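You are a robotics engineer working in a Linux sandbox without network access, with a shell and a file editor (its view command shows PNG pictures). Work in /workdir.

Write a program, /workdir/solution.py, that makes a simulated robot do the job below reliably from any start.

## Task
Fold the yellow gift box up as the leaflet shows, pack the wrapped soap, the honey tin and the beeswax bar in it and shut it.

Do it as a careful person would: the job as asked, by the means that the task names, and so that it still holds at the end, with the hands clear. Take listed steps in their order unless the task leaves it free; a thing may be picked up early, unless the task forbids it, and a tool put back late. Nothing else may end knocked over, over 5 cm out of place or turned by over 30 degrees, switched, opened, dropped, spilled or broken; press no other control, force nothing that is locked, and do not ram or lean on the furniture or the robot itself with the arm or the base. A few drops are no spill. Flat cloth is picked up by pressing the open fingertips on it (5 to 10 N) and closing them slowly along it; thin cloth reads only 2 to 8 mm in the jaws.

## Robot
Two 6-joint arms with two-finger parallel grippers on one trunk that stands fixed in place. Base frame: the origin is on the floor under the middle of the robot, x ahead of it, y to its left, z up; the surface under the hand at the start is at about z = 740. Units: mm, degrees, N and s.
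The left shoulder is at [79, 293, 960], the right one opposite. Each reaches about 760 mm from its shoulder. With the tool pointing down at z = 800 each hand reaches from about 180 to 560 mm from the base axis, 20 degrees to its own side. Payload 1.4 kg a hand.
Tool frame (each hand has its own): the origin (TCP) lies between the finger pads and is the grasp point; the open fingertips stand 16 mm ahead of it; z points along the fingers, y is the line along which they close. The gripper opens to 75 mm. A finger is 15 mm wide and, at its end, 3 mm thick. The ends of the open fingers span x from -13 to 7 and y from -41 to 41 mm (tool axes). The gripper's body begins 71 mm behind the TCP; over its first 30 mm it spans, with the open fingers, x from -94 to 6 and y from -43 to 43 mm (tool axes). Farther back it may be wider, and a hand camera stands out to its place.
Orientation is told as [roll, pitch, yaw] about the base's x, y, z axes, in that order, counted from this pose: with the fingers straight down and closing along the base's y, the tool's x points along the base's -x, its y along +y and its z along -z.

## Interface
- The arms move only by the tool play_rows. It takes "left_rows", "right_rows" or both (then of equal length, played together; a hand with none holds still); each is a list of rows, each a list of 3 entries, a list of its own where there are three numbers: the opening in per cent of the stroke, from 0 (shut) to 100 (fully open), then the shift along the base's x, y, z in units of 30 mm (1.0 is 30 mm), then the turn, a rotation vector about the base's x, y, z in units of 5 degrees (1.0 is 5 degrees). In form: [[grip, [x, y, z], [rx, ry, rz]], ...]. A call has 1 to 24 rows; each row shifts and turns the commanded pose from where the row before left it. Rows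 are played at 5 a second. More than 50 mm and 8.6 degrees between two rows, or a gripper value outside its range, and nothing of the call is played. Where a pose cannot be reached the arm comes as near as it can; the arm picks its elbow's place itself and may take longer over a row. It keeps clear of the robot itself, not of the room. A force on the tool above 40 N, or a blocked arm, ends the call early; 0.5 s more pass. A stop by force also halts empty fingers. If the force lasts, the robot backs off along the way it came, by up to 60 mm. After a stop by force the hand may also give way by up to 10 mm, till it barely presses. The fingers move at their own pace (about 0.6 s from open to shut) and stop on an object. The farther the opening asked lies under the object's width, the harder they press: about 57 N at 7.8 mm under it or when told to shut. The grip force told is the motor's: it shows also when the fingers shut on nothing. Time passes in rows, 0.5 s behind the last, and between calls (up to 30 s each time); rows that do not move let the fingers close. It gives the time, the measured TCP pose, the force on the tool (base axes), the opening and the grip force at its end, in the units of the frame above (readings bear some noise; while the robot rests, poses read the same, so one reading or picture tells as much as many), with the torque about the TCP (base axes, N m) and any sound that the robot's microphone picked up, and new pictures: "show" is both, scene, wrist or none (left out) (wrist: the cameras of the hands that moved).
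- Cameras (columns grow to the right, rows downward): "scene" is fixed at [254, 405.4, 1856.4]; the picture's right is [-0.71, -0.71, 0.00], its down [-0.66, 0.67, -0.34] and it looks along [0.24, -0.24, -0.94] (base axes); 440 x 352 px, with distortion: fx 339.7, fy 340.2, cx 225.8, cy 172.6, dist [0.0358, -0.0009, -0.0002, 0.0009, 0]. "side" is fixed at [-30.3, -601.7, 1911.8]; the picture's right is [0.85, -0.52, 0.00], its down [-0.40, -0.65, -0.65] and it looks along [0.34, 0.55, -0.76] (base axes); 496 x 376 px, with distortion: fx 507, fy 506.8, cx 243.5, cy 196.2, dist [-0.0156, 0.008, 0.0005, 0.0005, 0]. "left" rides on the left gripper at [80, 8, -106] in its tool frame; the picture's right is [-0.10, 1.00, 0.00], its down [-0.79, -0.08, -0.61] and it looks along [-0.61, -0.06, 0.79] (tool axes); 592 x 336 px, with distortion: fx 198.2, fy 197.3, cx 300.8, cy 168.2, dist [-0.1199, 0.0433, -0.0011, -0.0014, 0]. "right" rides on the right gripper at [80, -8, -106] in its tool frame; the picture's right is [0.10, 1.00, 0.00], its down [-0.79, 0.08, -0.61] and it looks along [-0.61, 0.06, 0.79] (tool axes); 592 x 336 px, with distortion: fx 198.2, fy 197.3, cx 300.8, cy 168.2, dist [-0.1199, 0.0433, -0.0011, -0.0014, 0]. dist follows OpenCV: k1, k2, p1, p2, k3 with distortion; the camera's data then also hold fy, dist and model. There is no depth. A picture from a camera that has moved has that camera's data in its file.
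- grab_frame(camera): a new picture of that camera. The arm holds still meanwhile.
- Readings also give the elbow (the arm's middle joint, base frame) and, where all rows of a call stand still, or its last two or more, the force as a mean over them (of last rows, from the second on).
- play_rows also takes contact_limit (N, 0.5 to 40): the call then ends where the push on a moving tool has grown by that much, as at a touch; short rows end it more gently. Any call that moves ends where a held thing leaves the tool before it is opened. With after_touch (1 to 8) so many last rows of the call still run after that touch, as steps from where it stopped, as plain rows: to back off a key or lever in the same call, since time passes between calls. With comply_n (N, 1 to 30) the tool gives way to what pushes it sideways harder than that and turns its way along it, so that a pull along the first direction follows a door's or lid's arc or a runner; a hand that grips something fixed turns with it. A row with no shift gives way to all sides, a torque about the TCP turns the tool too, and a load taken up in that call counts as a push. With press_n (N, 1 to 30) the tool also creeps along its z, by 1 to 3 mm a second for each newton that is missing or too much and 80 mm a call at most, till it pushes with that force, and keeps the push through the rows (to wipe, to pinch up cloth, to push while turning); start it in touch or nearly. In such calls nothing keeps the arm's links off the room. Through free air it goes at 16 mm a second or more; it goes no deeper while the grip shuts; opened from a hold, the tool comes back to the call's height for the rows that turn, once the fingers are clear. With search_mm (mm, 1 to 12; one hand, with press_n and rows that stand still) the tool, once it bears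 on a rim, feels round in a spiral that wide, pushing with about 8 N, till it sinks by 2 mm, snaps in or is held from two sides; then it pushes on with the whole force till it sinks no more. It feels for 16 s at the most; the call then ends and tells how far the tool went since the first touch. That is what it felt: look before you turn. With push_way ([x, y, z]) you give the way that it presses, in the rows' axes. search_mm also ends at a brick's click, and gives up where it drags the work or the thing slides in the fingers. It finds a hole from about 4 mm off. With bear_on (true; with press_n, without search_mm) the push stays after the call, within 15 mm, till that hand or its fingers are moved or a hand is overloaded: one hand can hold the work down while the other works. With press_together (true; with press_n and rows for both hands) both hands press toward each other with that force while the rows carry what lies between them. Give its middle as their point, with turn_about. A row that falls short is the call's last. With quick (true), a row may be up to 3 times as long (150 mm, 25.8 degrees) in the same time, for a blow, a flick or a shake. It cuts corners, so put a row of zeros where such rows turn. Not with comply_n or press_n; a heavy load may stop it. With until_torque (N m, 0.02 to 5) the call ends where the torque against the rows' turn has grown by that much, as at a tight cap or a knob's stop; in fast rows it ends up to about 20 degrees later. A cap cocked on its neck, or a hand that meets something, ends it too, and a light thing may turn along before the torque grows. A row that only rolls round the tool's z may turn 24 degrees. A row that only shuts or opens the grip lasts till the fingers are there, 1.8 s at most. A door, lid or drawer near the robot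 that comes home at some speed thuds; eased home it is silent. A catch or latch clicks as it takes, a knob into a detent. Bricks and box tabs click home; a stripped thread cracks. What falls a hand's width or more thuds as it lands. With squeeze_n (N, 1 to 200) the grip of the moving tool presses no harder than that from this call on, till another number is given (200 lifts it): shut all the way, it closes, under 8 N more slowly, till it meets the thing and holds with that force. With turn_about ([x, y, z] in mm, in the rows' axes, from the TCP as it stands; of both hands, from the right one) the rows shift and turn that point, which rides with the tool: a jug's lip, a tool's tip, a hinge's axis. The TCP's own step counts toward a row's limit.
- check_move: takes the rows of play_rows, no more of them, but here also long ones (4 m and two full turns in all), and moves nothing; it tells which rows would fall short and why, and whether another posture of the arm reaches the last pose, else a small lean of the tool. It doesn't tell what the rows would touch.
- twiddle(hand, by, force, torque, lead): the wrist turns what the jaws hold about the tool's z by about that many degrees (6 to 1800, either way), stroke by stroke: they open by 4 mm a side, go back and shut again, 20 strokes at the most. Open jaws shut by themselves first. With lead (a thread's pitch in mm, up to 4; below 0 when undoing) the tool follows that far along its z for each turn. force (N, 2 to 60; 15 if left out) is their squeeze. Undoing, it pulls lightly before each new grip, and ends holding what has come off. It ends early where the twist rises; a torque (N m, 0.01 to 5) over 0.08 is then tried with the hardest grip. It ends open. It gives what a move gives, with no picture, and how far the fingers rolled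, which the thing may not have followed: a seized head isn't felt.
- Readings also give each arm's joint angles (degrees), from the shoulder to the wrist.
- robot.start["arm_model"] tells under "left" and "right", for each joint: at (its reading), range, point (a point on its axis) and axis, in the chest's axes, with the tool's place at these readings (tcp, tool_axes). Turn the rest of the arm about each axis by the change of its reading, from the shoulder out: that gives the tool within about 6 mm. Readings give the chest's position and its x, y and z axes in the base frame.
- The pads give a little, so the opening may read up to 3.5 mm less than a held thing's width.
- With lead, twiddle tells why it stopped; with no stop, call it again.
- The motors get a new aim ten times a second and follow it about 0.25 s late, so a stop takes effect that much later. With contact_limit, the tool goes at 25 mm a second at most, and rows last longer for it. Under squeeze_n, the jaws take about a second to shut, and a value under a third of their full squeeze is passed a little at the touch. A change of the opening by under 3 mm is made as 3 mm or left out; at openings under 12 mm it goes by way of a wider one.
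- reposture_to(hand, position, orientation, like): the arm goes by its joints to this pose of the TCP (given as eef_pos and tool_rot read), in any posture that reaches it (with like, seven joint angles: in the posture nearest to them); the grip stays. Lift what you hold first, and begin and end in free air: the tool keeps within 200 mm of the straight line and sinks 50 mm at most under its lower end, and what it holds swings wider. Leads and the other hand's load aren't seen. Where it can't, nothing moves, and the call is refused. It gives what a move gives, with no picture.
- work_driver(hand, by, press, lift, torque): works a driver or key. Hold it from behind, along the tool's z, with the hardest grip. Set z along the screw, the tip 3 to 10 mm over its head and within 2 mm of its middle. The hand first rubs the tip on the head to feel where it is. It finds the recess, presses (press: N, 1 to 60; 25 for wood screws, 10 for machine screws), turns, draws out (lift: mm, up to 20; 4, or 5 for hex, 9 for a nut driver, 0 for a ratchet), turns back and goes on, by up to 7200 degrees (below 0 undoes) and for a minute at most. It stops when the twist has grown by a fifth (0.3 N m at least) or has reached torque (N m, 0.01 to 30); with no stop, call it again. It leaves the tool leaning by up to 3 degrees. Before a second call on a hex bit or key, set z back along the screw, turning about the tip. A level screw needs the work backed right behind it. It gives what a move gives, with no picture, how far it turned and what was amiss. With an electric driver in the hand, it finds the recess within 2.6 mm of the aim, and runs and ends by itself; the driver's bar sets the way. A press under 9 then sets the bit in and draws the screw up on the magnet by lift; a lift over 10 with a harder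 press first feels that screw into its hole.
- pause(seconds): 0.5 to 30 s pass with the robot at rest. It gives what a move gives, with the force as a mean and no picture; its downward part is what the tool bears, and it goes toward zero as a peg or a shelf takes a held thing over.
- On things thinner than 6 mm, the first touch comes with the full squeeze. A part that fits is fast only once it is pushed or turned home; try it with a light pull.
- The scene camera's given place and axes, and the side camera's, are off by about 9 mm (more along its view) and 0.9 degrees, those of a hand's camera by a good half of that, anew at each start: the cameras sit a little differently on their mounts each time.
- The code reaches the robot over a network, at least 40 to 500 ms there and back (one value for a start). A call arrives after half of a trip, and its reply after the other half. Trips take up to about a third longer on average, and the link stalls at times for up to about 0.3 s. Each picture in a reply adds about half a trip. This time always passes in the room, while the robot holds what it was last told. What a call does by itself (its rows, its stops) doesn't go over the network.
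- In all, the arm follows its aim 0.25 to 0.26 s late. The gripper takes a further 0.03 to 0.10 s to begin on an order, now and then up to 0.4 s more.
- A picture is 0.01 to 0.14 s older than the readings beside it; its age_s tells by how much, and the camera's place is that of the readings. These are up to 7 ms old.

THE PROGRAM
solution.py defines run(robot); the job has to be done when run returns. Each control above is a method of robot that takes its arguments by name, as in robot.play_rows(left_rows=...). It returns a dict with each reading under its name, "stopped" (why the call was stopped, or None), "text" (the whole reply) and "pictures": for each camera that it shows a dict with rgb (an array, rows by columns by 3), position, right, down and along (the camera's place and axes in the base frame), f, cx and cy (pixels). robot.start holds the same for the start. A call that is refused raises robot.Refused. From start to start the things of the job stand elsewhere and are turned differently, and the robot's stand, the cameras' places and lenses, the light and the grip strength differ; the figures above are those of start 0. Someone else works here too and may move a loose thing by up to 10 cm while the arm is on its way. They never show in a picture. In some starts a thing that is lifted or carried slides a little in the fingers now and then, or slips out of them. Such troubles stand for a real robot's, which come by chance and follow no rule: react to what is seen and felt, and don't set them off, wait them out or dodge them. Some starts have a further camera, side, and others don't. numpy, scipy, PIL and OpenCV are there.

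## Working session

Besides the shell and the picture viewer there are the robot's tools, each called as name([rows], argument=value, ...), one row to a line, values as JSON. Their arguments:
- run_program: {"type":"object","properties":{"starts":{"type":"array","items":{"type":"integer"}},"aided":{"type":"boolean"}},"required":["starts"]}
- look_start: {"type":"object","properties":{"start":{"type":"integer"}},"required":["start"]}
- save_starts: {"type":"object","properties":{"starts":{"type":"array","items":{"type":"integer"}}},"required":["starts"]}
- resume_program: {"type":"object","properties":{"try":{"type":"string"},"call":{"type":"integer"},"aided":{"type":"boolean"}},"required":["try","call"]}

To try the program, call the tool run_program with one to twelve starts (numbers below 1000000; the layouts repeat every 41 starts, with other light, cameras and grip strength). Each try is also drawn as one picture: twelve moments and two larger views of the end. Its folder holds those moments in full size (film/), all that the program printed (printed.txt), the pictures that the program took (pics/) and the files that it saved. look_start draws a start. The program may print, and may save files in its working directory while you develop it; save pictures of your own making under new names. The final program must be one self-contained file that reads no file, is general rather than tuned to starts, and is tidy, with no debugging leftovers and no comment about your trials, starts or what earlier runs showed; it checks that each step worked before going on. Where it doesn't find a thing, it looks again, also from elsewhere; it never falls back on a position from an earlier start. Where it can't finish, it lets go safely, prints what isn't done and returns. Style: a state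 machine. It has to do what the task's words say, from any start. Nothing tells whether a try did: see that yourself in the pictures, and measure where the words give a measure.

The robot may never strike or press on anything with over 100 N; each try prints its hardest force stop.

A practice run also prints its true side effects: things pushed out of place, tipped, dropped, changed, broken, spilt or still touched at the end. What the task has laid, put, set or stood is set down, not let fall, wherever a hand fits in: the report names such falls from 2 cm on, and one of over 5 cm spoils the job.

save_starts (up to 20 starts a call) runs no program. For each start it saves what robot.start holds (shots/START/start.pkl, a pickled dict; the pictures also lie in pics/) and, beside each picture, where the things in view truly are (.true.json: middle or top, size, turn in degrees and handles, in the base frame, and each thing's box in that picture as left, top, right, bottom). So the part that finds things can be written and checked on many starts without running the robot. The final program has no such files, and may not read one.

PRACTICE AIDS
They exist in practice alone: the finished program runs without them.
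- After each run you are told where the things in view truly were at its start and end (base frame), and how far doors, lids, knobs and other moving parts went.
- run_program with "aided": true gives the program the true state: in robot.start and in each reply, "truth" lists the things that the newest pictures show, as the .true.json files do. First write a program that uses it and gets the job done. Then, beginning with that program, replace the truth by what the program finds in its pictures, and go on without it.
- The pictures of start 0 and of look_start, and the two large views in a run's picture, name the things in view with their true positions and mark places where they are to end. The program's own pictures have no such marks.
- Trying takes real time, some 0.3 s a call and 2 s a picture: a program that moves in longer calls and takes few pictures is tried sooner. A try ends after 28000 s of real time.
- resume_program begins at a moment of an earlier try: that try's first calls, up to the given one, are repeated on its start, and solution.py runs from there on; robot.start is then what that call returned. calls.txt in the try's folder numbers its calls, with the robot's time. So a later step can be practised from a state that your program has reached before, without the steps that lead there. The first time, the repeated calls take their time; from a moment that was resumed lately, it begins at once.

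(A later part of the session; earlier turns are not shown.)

```bash
cd /workdir; grep -n "^def \|^class \|^[A-Z_, ]* = \|    def " src/a_geom.py src/b_vision.py | cut -c1-170; cat dev.py
```

```text
src/a_geom.py:21:X, Y, Z = np.eye(3)
src/a_geom.py:22:LEFT, RIGHT = 1, -1
src/a_geom.py:23:HAND = {LEFT: "left", RIGHT: "right"}
src/a_geom.py:24:TABLE = 740.0
src/a_geom.py:27:class Trouble(Exception):
src/a_geom.py:31:class Shifted(Exception):
src/a_geom.py:37:DOWN = np.diag([-1.0, 1.0, -1.0])
src/a_geom.py:40:def vec(*values):
src/a_geom.py:44:def norm(v):
src/a_geom.py:48:def dot(a, b):
src/a_geom.py:52:def cos(degrees):
src/a_geom.py:56:def sin(degrees):
src/a_geom.py:60:def atan2(y, x):
src/a_geom.py:64:def rot(vector):
src/a_geom.py:68:def rotvec(axes):
src/a_geom.py:72:def blend(first, second, share):
src/a_geom.py:76:def from_rpy(rpy):
src/a_geom.py:80:def leaning(heading, angle, yaw=0):
src/a_geom.py:85:def slanted(along_x, along_y, yaw):
src/a_geom.py:91:def table_frame(place):
src/a_geom.py:99:def placed(place, points):
src/a_geom.py:105:def block(place, length, width, height):
src/a_geom.py:115:UPPER_ARM, FOREARM, WRIST, ELBOW_BEND = 264.0, 252.2, 73.8, 13.76
src/a_geom.py:116:WRIST_TO_TCP = vec(44, 0, 166.5)
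src/a_geom.py:117:LOWEST, HIGHEST = vec(-140, -88, 25, -88, -88, -118), vec(140, 118, 175, 88, 88, 118)
src/a_geom.py:118:STIFFNESS = vec(80, 80, 80, 12, 10, 10)
src/a_geom.py:119:FRICTION = vec(0.14, 0.34, 0.19, 0.19, 0.19, 0.19)
src/a_geom.py:120:LINK_MASS = vec(1.47, 0.98, 0.47, 0.4, 0.7)
src/a_geom.py:121:TIP = vec(0, 0, 16)
src/a_geom.py:122:EYE, SIGHT = vec(80, 0, -106), vec(-0.42, 0, 0.907)     # a hand's camera, and where it sees past the fingers
src/a_geom.py:123:STROKE = 75.0
src/a_geom.py:126:HAND_SPHERES = np.array(
src/a_geom.py:135:GUARDS, GUARD_RADII = np.array([(-20, 0, -25), (-44, 0, -65), (82, 0, -118)], float), vec(77, 95, 45, 57, 57)
src/a_geom.py:138:def shoulder_of(side):
src/a_geom.py:142:class Posture:
src/a_geom.py:145:    def __init__(self, side, q):
src/a_geom.py:149:        def raised(angle):
src/a_geom.py:166:    def torques(self, point, force):
src/a_geom.py:171:    def weight_torques(self):
src/a_geom.py:178:    def spheres(self, gap):
src/a_geom.py:192:def elbow_angles(out, up):
src/a_geom.py:201:def inverse(side, tcp, axes):
src/a_geom.py:215:def leeway(side, q):
src/a_geom.py:226:def lifted(q, height):
src/a_geom.py:237:CARD = 3.0
src/a_geom.py:238:WALL_X, WALL_Y, RIM = 51.5, 88.3, 73.0
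src/a_geom.py:239:SIDE = {LEFT: "left ", RIGHT: "right "}
src/a_geom.py:242:class Panel:
src/a_geom.py:245:    def __init__(self, parent, pivot, outward, outline):
src/a_geom.py:263:    def covers(self, points):
src/a_geom.py:267:def cut_blank():
src/a_geom.py:268:    def both(half):
src/a_geom.py:295:PANELS = cut_blank()
src/a_geom.py:296:FOLDS = [name for name in PANELS if name != "floor"]
src/a_geom.py:299:def lineage(name):
src/a_geom.py:304:def panel_frame(folds, name):
src/a_geom.py:314:def on_panel(folds, name, x, y, inward=0):
src/a_geom.py:319:def panel_normal(folds, name):
src/a_geom.py:323:def panel_points(folds, part):
src/a_geom.py:329:def hidden(folds, eye, points):
src/b_vision.py:7:FINGER_FACE_X, FINGER_END_Z = 7.4, 12.85
src/b_vision.py:8:FINGER_OUTER = [(15.7, -1.54), (11.7, 2.06), (7.7, 2.83), (2.7, 3.7), (-2.3, 4.6), (-7.3, 5.45),
src/b_vision.py:11:FINGER_INNER = [(10.7, -8.45), (5.7, -12.98), (-0.3, -18.02), (-6.3, -21.92), (-12.3, -25.87),
src/b_vision.py:15:def read_joints(readings, side):
src/b_vision.py:20:def sample(image, u, v, outside=0.0):
src/b_vision.py:24:def grown(mask, radius):
src/b_vision.py:29:class View:
src/b_vision.py:32:    def __init__(self, name, picture, readings):
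src/b_vision.py:58:    def project(self, camera, points):
src/b_vision.py:67:    def cast(self, camera, pixels, height):
src/b_vision.py:74:    def edge_rows(self, camera, points, along, outward):
src/b_vision.py:84:    def silhouette(self, camera, rims):
src/b_vision.py:91:def twists(axes, through=None):
src/b_vision.py:99:def find_edges(image, usable, pixels, normals, reach, width, floor):
src/b_vision.py:112:def robust_step(information, drift, rows, errors, noise, scale):
src/b_vision.py:122:def finger_outline(gap):
src/b_vision.py:136:class Belief:
src/b_vision.py:139:    def __init__(self):
src/b_vision.py:153:    def __getitem__(self, key):
src/b_vision.py:157:    def place(self):
src/b_vision.py:161:    def folds(self):
src/b_vision.py:164:    def reset(self, key, mean, sigma):
src/b_vision.py:169:    def loosen(self, key, sigma):
src/b_vision.py:172:    def true_posture(self, side, q):
src/b_vision.py:181:    def joints_for(self, side, tcp, axes):
src/b_vision.py:187:    def camera(self, view):
src/b_vision.py:194:    def camera_twists(self, view, position):
src/b_vision.py:207:    def fit_mount(self, side, views):
src/b_vision.py:225:    def rims(self, folds=None, place=None):
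src/b_vision.py:229:    def card_edges(self):
src/b_vision.py:243:    def outline_rows(self, view, camera, edges, rims):
src/b_vision.py:250:        def at(image, offset):
src/b_vision.py:262:    def fit(self, views):
src/b_vision.py:299:    def contour_score(self, view, camera, folds, name):
src/b_vision.py:313:    def sweep(self, views, name, angles, doubt):
src/b_vision.py:332:    def locate(self, view, turn, distance):
src/b_vision.py:351:class Good:
src/b_vision.py:360:    def round(self):
src/b_vision.py:364:SOAP = Good("wrapped soap", 78, 48, 17, (4, -21, CARD))
src/b_vision.py:365:WAX = Good("beeswax bar", 75, 34, 16, (4, 29, CARD))
src/b_vision.py:366:TIN = Good("honey tin", 56, 56, 18, (4, -16, CARD + SOAP.height))
src/b_vision.py:367:GOODS = (SOAP, WAX, TIN)
src/b_vision.py:368:BOARD_SIZE = vec(130, 280, 8)
src/b_vision.py:369:LEAFLET_SIZE = vec(430, 300, 275)
src/b_vision.py:372:def blobs(mask):
src/b_vision.py:376:def standing_out(good, view):
src/b_vision.py:385:def looks_like(good, view, inside, ring):
src/b_vision.py:395:def spot_good(good, view, camera, support):
src/b_vision.py:428:def spot_board(view, camera, goods):
src/b_vision.py:451:def spot_leaflet(view, camera):


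# ================================================================ development harness
import pickle, time, traceback, sys
np.set_printoptions(precision=1, suppress=True, linewidth=220)
TN = {"front wall": "front", "back wall": "back", "lid": "lid", "tuck flap": "tuck"}
for _s in ("left ", "right "):
    TN.update({_s + a: _s + b for a, b in (("outer wall", "outer"), ("wall top", "top"), ("inner wall", "inner"),
              ("front ear", "front ear"), ("back ear", "back ear"), ("lid wing", "wing"))})
SH = lambda n: {"front": "F", "back": "B", "lid": "Lid", "tuck": "Tk"}.get(n) or n[0].upper() + "".join(w[0] for w in n.split()[1:])
class Cap(BaseException): pass
class Spy:
    def __init__(s, robot):
        s.r, s.start, s.Refused, s.n, s.t = robot, robot.start, robot.Refused, 0, 0.0
        s.f, s.tr, s.recs, s.looks, s.T, s.TF, s.place, s.tilt, s.troubles = open("log.txt", "w"), open("trace.txt", "w"), [], [], {}, {}, None, 0, 0
        s.note("start", robot.start, {})
    def log(s, *a):
        for f in (s.f, s.tr): print("%3d %5.1f" % (s.n, s.t), *a, file=f, flush=True)
    def note(s, name, reply, k):
        s.t = reply.get("t", s.t); old = dict(s.TF); op = s.place
        for t in reply.get("truth") or []:
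            s.T[t["name"]] = t; n = t["name"].replace("yellow gift box", "").strip()
            if n in TN: s.TF[TN[n]] = t["now"]
            if t["name"] == "yellow gift box": s.place, s.tilt = vec(*t["centre"][:2], (t["yaw"] + 180) % 180 - 90), t.get("tilt", 0)
        s.recs.append((s.n, name, k, {a: ({c: {x: y for x, y in p.items() if x != "rgb"} for c, p in b.items()} if a == "pictures" else b) for a, b in reply.items()}))
        what = name[:5] + "".join(" %s%d" % (h[0].upper(), len(k[h + "_rows"])) for h in ("left", "right") if h + "_rows" in k) + " " + str(k.get("camera", k.get("squeeze_n", k.get("seconds", ""))))
        ch = " ".join("%s%.0f" % (SH(n), a) for n, a in s.TF.items() if abs(a - old.get(n, 0)) > 0.5)
        mv = " box%s t%s" % (s.place, s.tilt) if s.place is not None and (op is None or norm(s.place - op) > 0.5 or s.tilt) else ""
        extra = [l for l in reply["text"].splitlines() if "heard" in l or "reach" in l] if name != "start" else []
        if name != "grab_frame" or ch or mv:
            print("%3d %5.1f  %-14s g%.1f/%.1f %s%s %s" % (s.n, s.t, what, reply.get("left_finger_gap", -1), reply.get("right_finger_gap", -1), ch, mv, (reply["stopped"] or "") + " ".join(extra)), file=s.tr, flush=True)
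    def __getattr__(s, name):
        def f(**k):
            if s.t > CAP: raise Cap("time cap")
            s.n += 1; reply = getattr(s.r, name)(**k); s.note(name, reply, k); return reply
        return f
    def versus(s, B, names=()):
        if s.place is None: return "place %s %s" % (B.place, " ".join("%s%.0f" % (SH(n), B.folds[n]) for n in names))
        F = B.folds
        return "dplace %s " % (B.place - s.place) + " ".join("%s %.0f/%.0f" % (SH(n), F[n], s.TF[n]) for n in s.TF if n in names or abs(F[n] - s.TF[n]) > 5)
def wrap(cls, name, before=None, after=None):
    inner = getattr(cls, name)
    def f(self, *a, **k):
        if before: before(self, *a, **k)
        r = inner(self, *a, **k)
        if after: after(self, r, *a, **k)
        return r
    setattr(cls, name, f)
def _view(self, r, name): r.call = SPY.n
wrap(Rig, "view", after=_view)
def _prelook(self, sides=(), check=()):
    SPY.looks.append(dict(n=SPY.n, mean=self.belief.mean.copy(), cov=self.belief.cov.copy(), sides=list(sides), check=list(check)))
wrap(Job, "look", before=_prelook, after=lambda self, r, sides=(), check=(): SPY.log("  look", list(sides), SPY.versus(self.belief, check)))
def _fit(self, r, views):
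    SPY.lastfit = self.match
    if not r or self.match[0] < 0.7 * self.match[1] or self.match[2] > 25: SPY.log("  fit", "ok" if r else "FAILED", [v.name for v in views], "%d/%d chi %.0f" % self.match)
wrap(Belief, "fit", after=_fit)
def _state(self, r):
    SPY.state = "%s %s" % (r[0].name, getattr(r[1], "name", r[1]) or "")
    SPY.log(SPY.state, "at", self.belief.place.round(), {HAND[k][0]: v for k, v in self.holds.items() if v} or "", "| true " + " ".join("%s%.0f" % (SH(n), a) for n, a in SPY.TF.items() if abs(a) > 2.5))
    SPY.looks.append(dict(n=SPY.n, mean=self.belief.mean.copy(), cov=self.belief.cov.copy(), state=SPY.state))
    if r[0].name in STOP_AT: raise Cap("reached " + r[0].name)
wrap(Job, "next_state", after=_state)
def _recover(self):
    e = sys.exc_info()[1]
    if e is None: return
    SPY.troubles += 1; SPY.log("TROUBLE", e, [f.name for f in traceback.extract_tb(e.__traceback__)][1:])
    if SPY.troubles > TROUBLES: raise Cap("too many troubles")
wrap(Job, "recover", before=_recover)
wrap(Job, "begin", before=lambda self, side, op, *a: SPY.log("  begin", HAND[side], op.__name__, [x for x in a if np.isscalar(x)]))
wrap(Job, "carry", before=lambda self, side, legs: SPY.log("  carry", HAND[side], self.holds[side], np.array(legs).round().tolist()))
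wrap(Job, "pick", before=lambda self, good, side, frame, *a: SPY.log("  pick", good.name, HAND[side], frame, a, "true", [SPY.T.get(good.name, {}).get(k) for k in ("centre", "yaw")]))
def _room(self, r, views):
    tr = lambda n: vec(*SPY.T[n]["centre"][:2], SPY.T[n]["yaw"]) if n in SPY.T else None
    SPY.log("  room", SPY.versus(self.belief), "leaflet" in self.planner.solids, "edge %.0f" % self.planner.table_edge, "board", self.board, tr("goods board"), [(g.name[-4:], p - tr(g.name) if g.name in SPY.T else p) for g, p in self.spots.items()])
wrap(Job, "note_room", after=_room)
def run(robot):
    global SPY
    SPY = Spy(robot)
    try:
        job = SPY.job = Job(SPY)
        (EXPERIMENT or Job.run)(job)
    except Cap as cap: print("stopped:", cap)
    except Exception:
        traceback.print_exc(file=SPY.f); print(traceback.format_exc()[-600:])
    finally:
        print("t %.0f in %s" % (SPY.t, getattr(SPY, "state", ""))); SPY.f.flush()
        pickle.dump((SPY.recs, SPY.looks), open("record.pkl", "wb"))
```

```bash
cd /workdir; cat stub.py; cat all.sh
```

```text
"""offline stand-in for the robot: python3 stub.py START [START...] [-v]"""
import sys,pickle,json,glob,time,traceback,os
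os.environ.setdefault('OMP_NUM_THREADS','1');os.environ.setdefault('OPENBLAS_NUM_THREADS','1')
for f in('a_geom','b_vision','c_motion','d_ops','e_job'): exec(compile(open('src/%s.py'%f).read(),'src/%s.py'%f,'exec'))
cv2.setNumThreads(1)
np.set_printoptions(precision=1,suppress=True,linewidth=200)
V='-v' in sys.argv
def truth(i):
    T={}
    for f in glob.glob('shots/%d/pics/*.true.json'%i):
        for t in json.load(open(f))['things']: T[t['name']]=t
    return T
def to_rpy(R):
    M=R@DOWN.T
    return [atan2(M[2,1],M[2,2]),np.degrees(np.arcsin(-np.clip(M[2,0],-1,1))),atan2(M[1,0],M[0,0])]
class Stub:
    class Refused(Exception): pass
    def __init__(s,i):
        Stub.me=s;s.start=pickle.load(open('shots/%d/start.pkl'%i,'rb'));s.t=0;s.cpu=0;s.calls=0;s.pics=0;s.rows=0;s.last=time.process_time()
        s.pose={n:[vec(*s.start[n+'_eef_pos']),from_rpy(s.start[n+'_tool_rot']),75.] for n in('left','right')}
        s.mount={n:View(n,s.start['pictures'][n],s.start) for n in s.pose};s.worst=99
    def tick(s,dt):
        c=time.process_time()-s.last;s.cpu+=c;s.t+=dt+.3+c;s.calls+=1
    def reply(s,**k):
        r=dict(stopped=None,text='heard: click',t=s.t,pictures={})
        for n,(p,R,g) in s.pose.items(): r.update({n+'_eef_pos':list(p),n+'_tool_rot':to_rpy(R),n+'_finger_gap':g})
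        r.update(k);s.last=time.process_time();return r
    def play_rows(s,left_rows=None,right_rows=None,**k):
        n=len(left_rows or right_rows);assert 1<=n<=24;s.tick(n/5+.5);s.rows+=n
        json.dumps([left_rows,right_rows,k])
        for name,rows in(('left',left_rows),('right',right_rows)):
            for g,d,w in rows or []:
                assert 0<=g<=100 and norm(vec(*d))*30<=50 and norm(vec(*w))*5<=8.6,(g,d,w)
                P=s.pose[name];P[0]=P[0]+30*vec(*d);P[1]=rot(5*vec(*w))@P[1];P[2]=g*.75
                sd=1 if name=='left' else -1;q=inverse(sd,P[0],P[1]);lw=leeway(sd,q);s.worst=min(s.worst,lw)
                if norm(Posture(sd,q).tcp-P[0])>1: print('   !! unreachable',name,P[0])
        return s.reply()
    def pause(s,seconds): assert .5<=seconds<=30;s.tick(seconds);return s.reply()
    def reposture_to(s,**k): json.dumps(k);s.tick(1);return s.reply()
    def grab_frame(s,camera):
        s.tick(.15);s.pics+=1;J=s.job;p=dict(s.start['pictures'][camera])
        if camera in s.pose:
            P=s.pose[camera];m=s.mount[camera];A=P[1]@m.axes
            p.update(position=list(P[0]+P[1]@m.position),right=list(A[:,0]),down=list(A[:,1]),along=list(A[:,2]))
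        elif not J.tries[State.CREASE_FRONT,None]: return s.reply(pictures={camera:p})
        v=View(camera,p,s.reply());m=cv2.GaussianBlur(np.maximum(*[v.silhouette(J.belief.camera(v),[r+k*1.0*np.cross(r[1]-r[0],r[len(r)//2]-r[0])/norm(np.cross(r[1]-r[0],r[len(r)//2]-r[0])+1e-9) for r in J.belief.rims()]) for k in(1,-1)]),(0,0),.7)[...,None]
        p['rgb']=np.uint8(m*vec(215,190,70)+(1-m)*vec(170,125,85))
        return s.reply(pictures={camera:p})
def _gap(self,side):
    g=self.arms[side].goal
    if g is not None and g.expect: return np.mean(g.expect)
    J=Stub.me.job
    return 40 if J.load else self.readings[HAND[side]+'_finger_gap']
Rig.gap=_gap
Rig.verify=lambda s,a:None
def spot_good(good,view,camera,support):
    p=GP.get(good)
    if p is None: return []
    u=view.project(camera,vec(*p[:2],755))
    return [(1,p.copy())] if (u>10).all() and (u<np.flip(view.card.shape)-10).all() else []
_put=Job.put
def put(self,side,path,place):
    _put(self,side,path,place)
    GP[self.good]=None if place is None else place.copy()
    if place is not None: CARRY.append('shuttle')
Job.put=put
_pick=Job.pick
def pick(self,good,*a):
    self.good=good
    if V: print('        pick',good.name,a)
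    _pick(self,good,*a)
Job.pick=pick
_pull=Job.pull
def pull(self,good):
    _pull(self,good);GP[good]=self.spots[good].copy();CARRY.append('pull')
    if V: print('        pull',good.name,GP[good])
Job.pull=pull
_loc=Belief.locate
Belief.locate=lambda self,*a: None if getattr(self,'frozen',0) else _loc(self,*a)
_ns=Job.next_state
def ns(self):
    r=_ns(self);R=Stub.me
    LOG.append('%5.0f cpu%4.0f %-13s %-12s at %s %s'%(R.t,R.cpu,r[0].name,getattr(r[1],'name',r[1]),self.belief.place.round(),{HAND[k][0]:v for k,v in self.holds.items() if v}))
    if V: print(LOG[-1])
    return r
Job.next_state=ns
_carry=Job.carry
def carry(self,side,legs):
    CARRY.append(HAND[side][0]+self.holds[side][0:2]);
    if V: print('        carry',HAND[side],self.holds[side],np.array(legs).round().tolist())
    _carry(self,side,legs)
Job.carry=carry
_rec=Job.recover
def rec(self):
    if V: traceback.print_exc(limit=-4)
    _rec(self)
Job.recover=rec
def _sfit(self,views):
    ok=_F(self,views)
    if getattr(self,'frozen',0): self.mean=keep[0]
    return ok
_F=Belief.fit;keep=[0]
def fit(self,views):
    keep[0]=self.mean.copy();return _sfit(self,views)
Belief.fit=fit
_sw=Belief.sweep
def sweep(self,views,name,*a):
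    m=self[name];_sw(self,views,name,*a);self.reset(name,m,4)
Belief.sweep=sweep
_sv=Job.survey
def sv(self):
    _sv(self);t=self.T['yellow gift box'];B=self.belief;B.frozen=1
    B.reset('place',vec(*t['centre'][:2],(t['yaw']+180)%180-90),1)
    for n in FOLDS: B.reset(n,0,.4)
    v=View('scene',self.rig.robot.start['pictures']['scene'],self.rig.robot.start);_F(B,[v]);self.note_room([v,View('side',self.rig.robot.start['pictures']['side'],self.rig.robot.start)])
Job.survey=sv
def one(i):
    global GP,LOG,CARRY
    T=truth(i);GP={g:vec(*T[g.name]['centre'][:2],T[g.name]['yaw']) for g in GOODS if g.name in T};LOG=[];CARRY=[]
    R=Stub(i);J=R.job=Job(R);J.T=T;print('== start',i)
    try: J.run()
    except Exception: traceback.print_exc();print(LOG[-1])
    print('   t %.0f cpu %.0f calls %d rows %d pics %d worst leeway %.1f'%(R.t,R.cpu,R.calls,R.rows,R.pics,R.worst),' '.join(CARRY),flush=True)
    return J
if __name__=='__main__':
    for i in [int(a) for a in sys.argv[1:] if a[0]!='-']: J=one(i)
#!/bin/bash
[ "$1" = show ] || (timeout 570 python3 stub.py $(seq 0 19) > /tmp/s1.txt 2>&1 & timeout 570 python3 stub.py $(seq 20 39) > /tmp/s2.txt 2>&1; wait)
cat /tmp/s1.txt /tmp/s2.txt | python3 -c "
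import sys,re
ok=[]
for b in sys.stdin.read().split('== start ')[1:]:
    L=b.splitlines();m=re.search(r't (\d+) cpu (\d+).*leeway (\S+)(.*)',L[-1]);u=list(dict.fromkeys(l[:90] for l in L[1:-1] if 'is folded' not in l))
    if u or not m: print(L[0],u,L[-1][-40:])
    else: ok.append('%s:%s/%d'%(L[0],m[1],len(m[4].split())))
print(' '.join(ok))"
```

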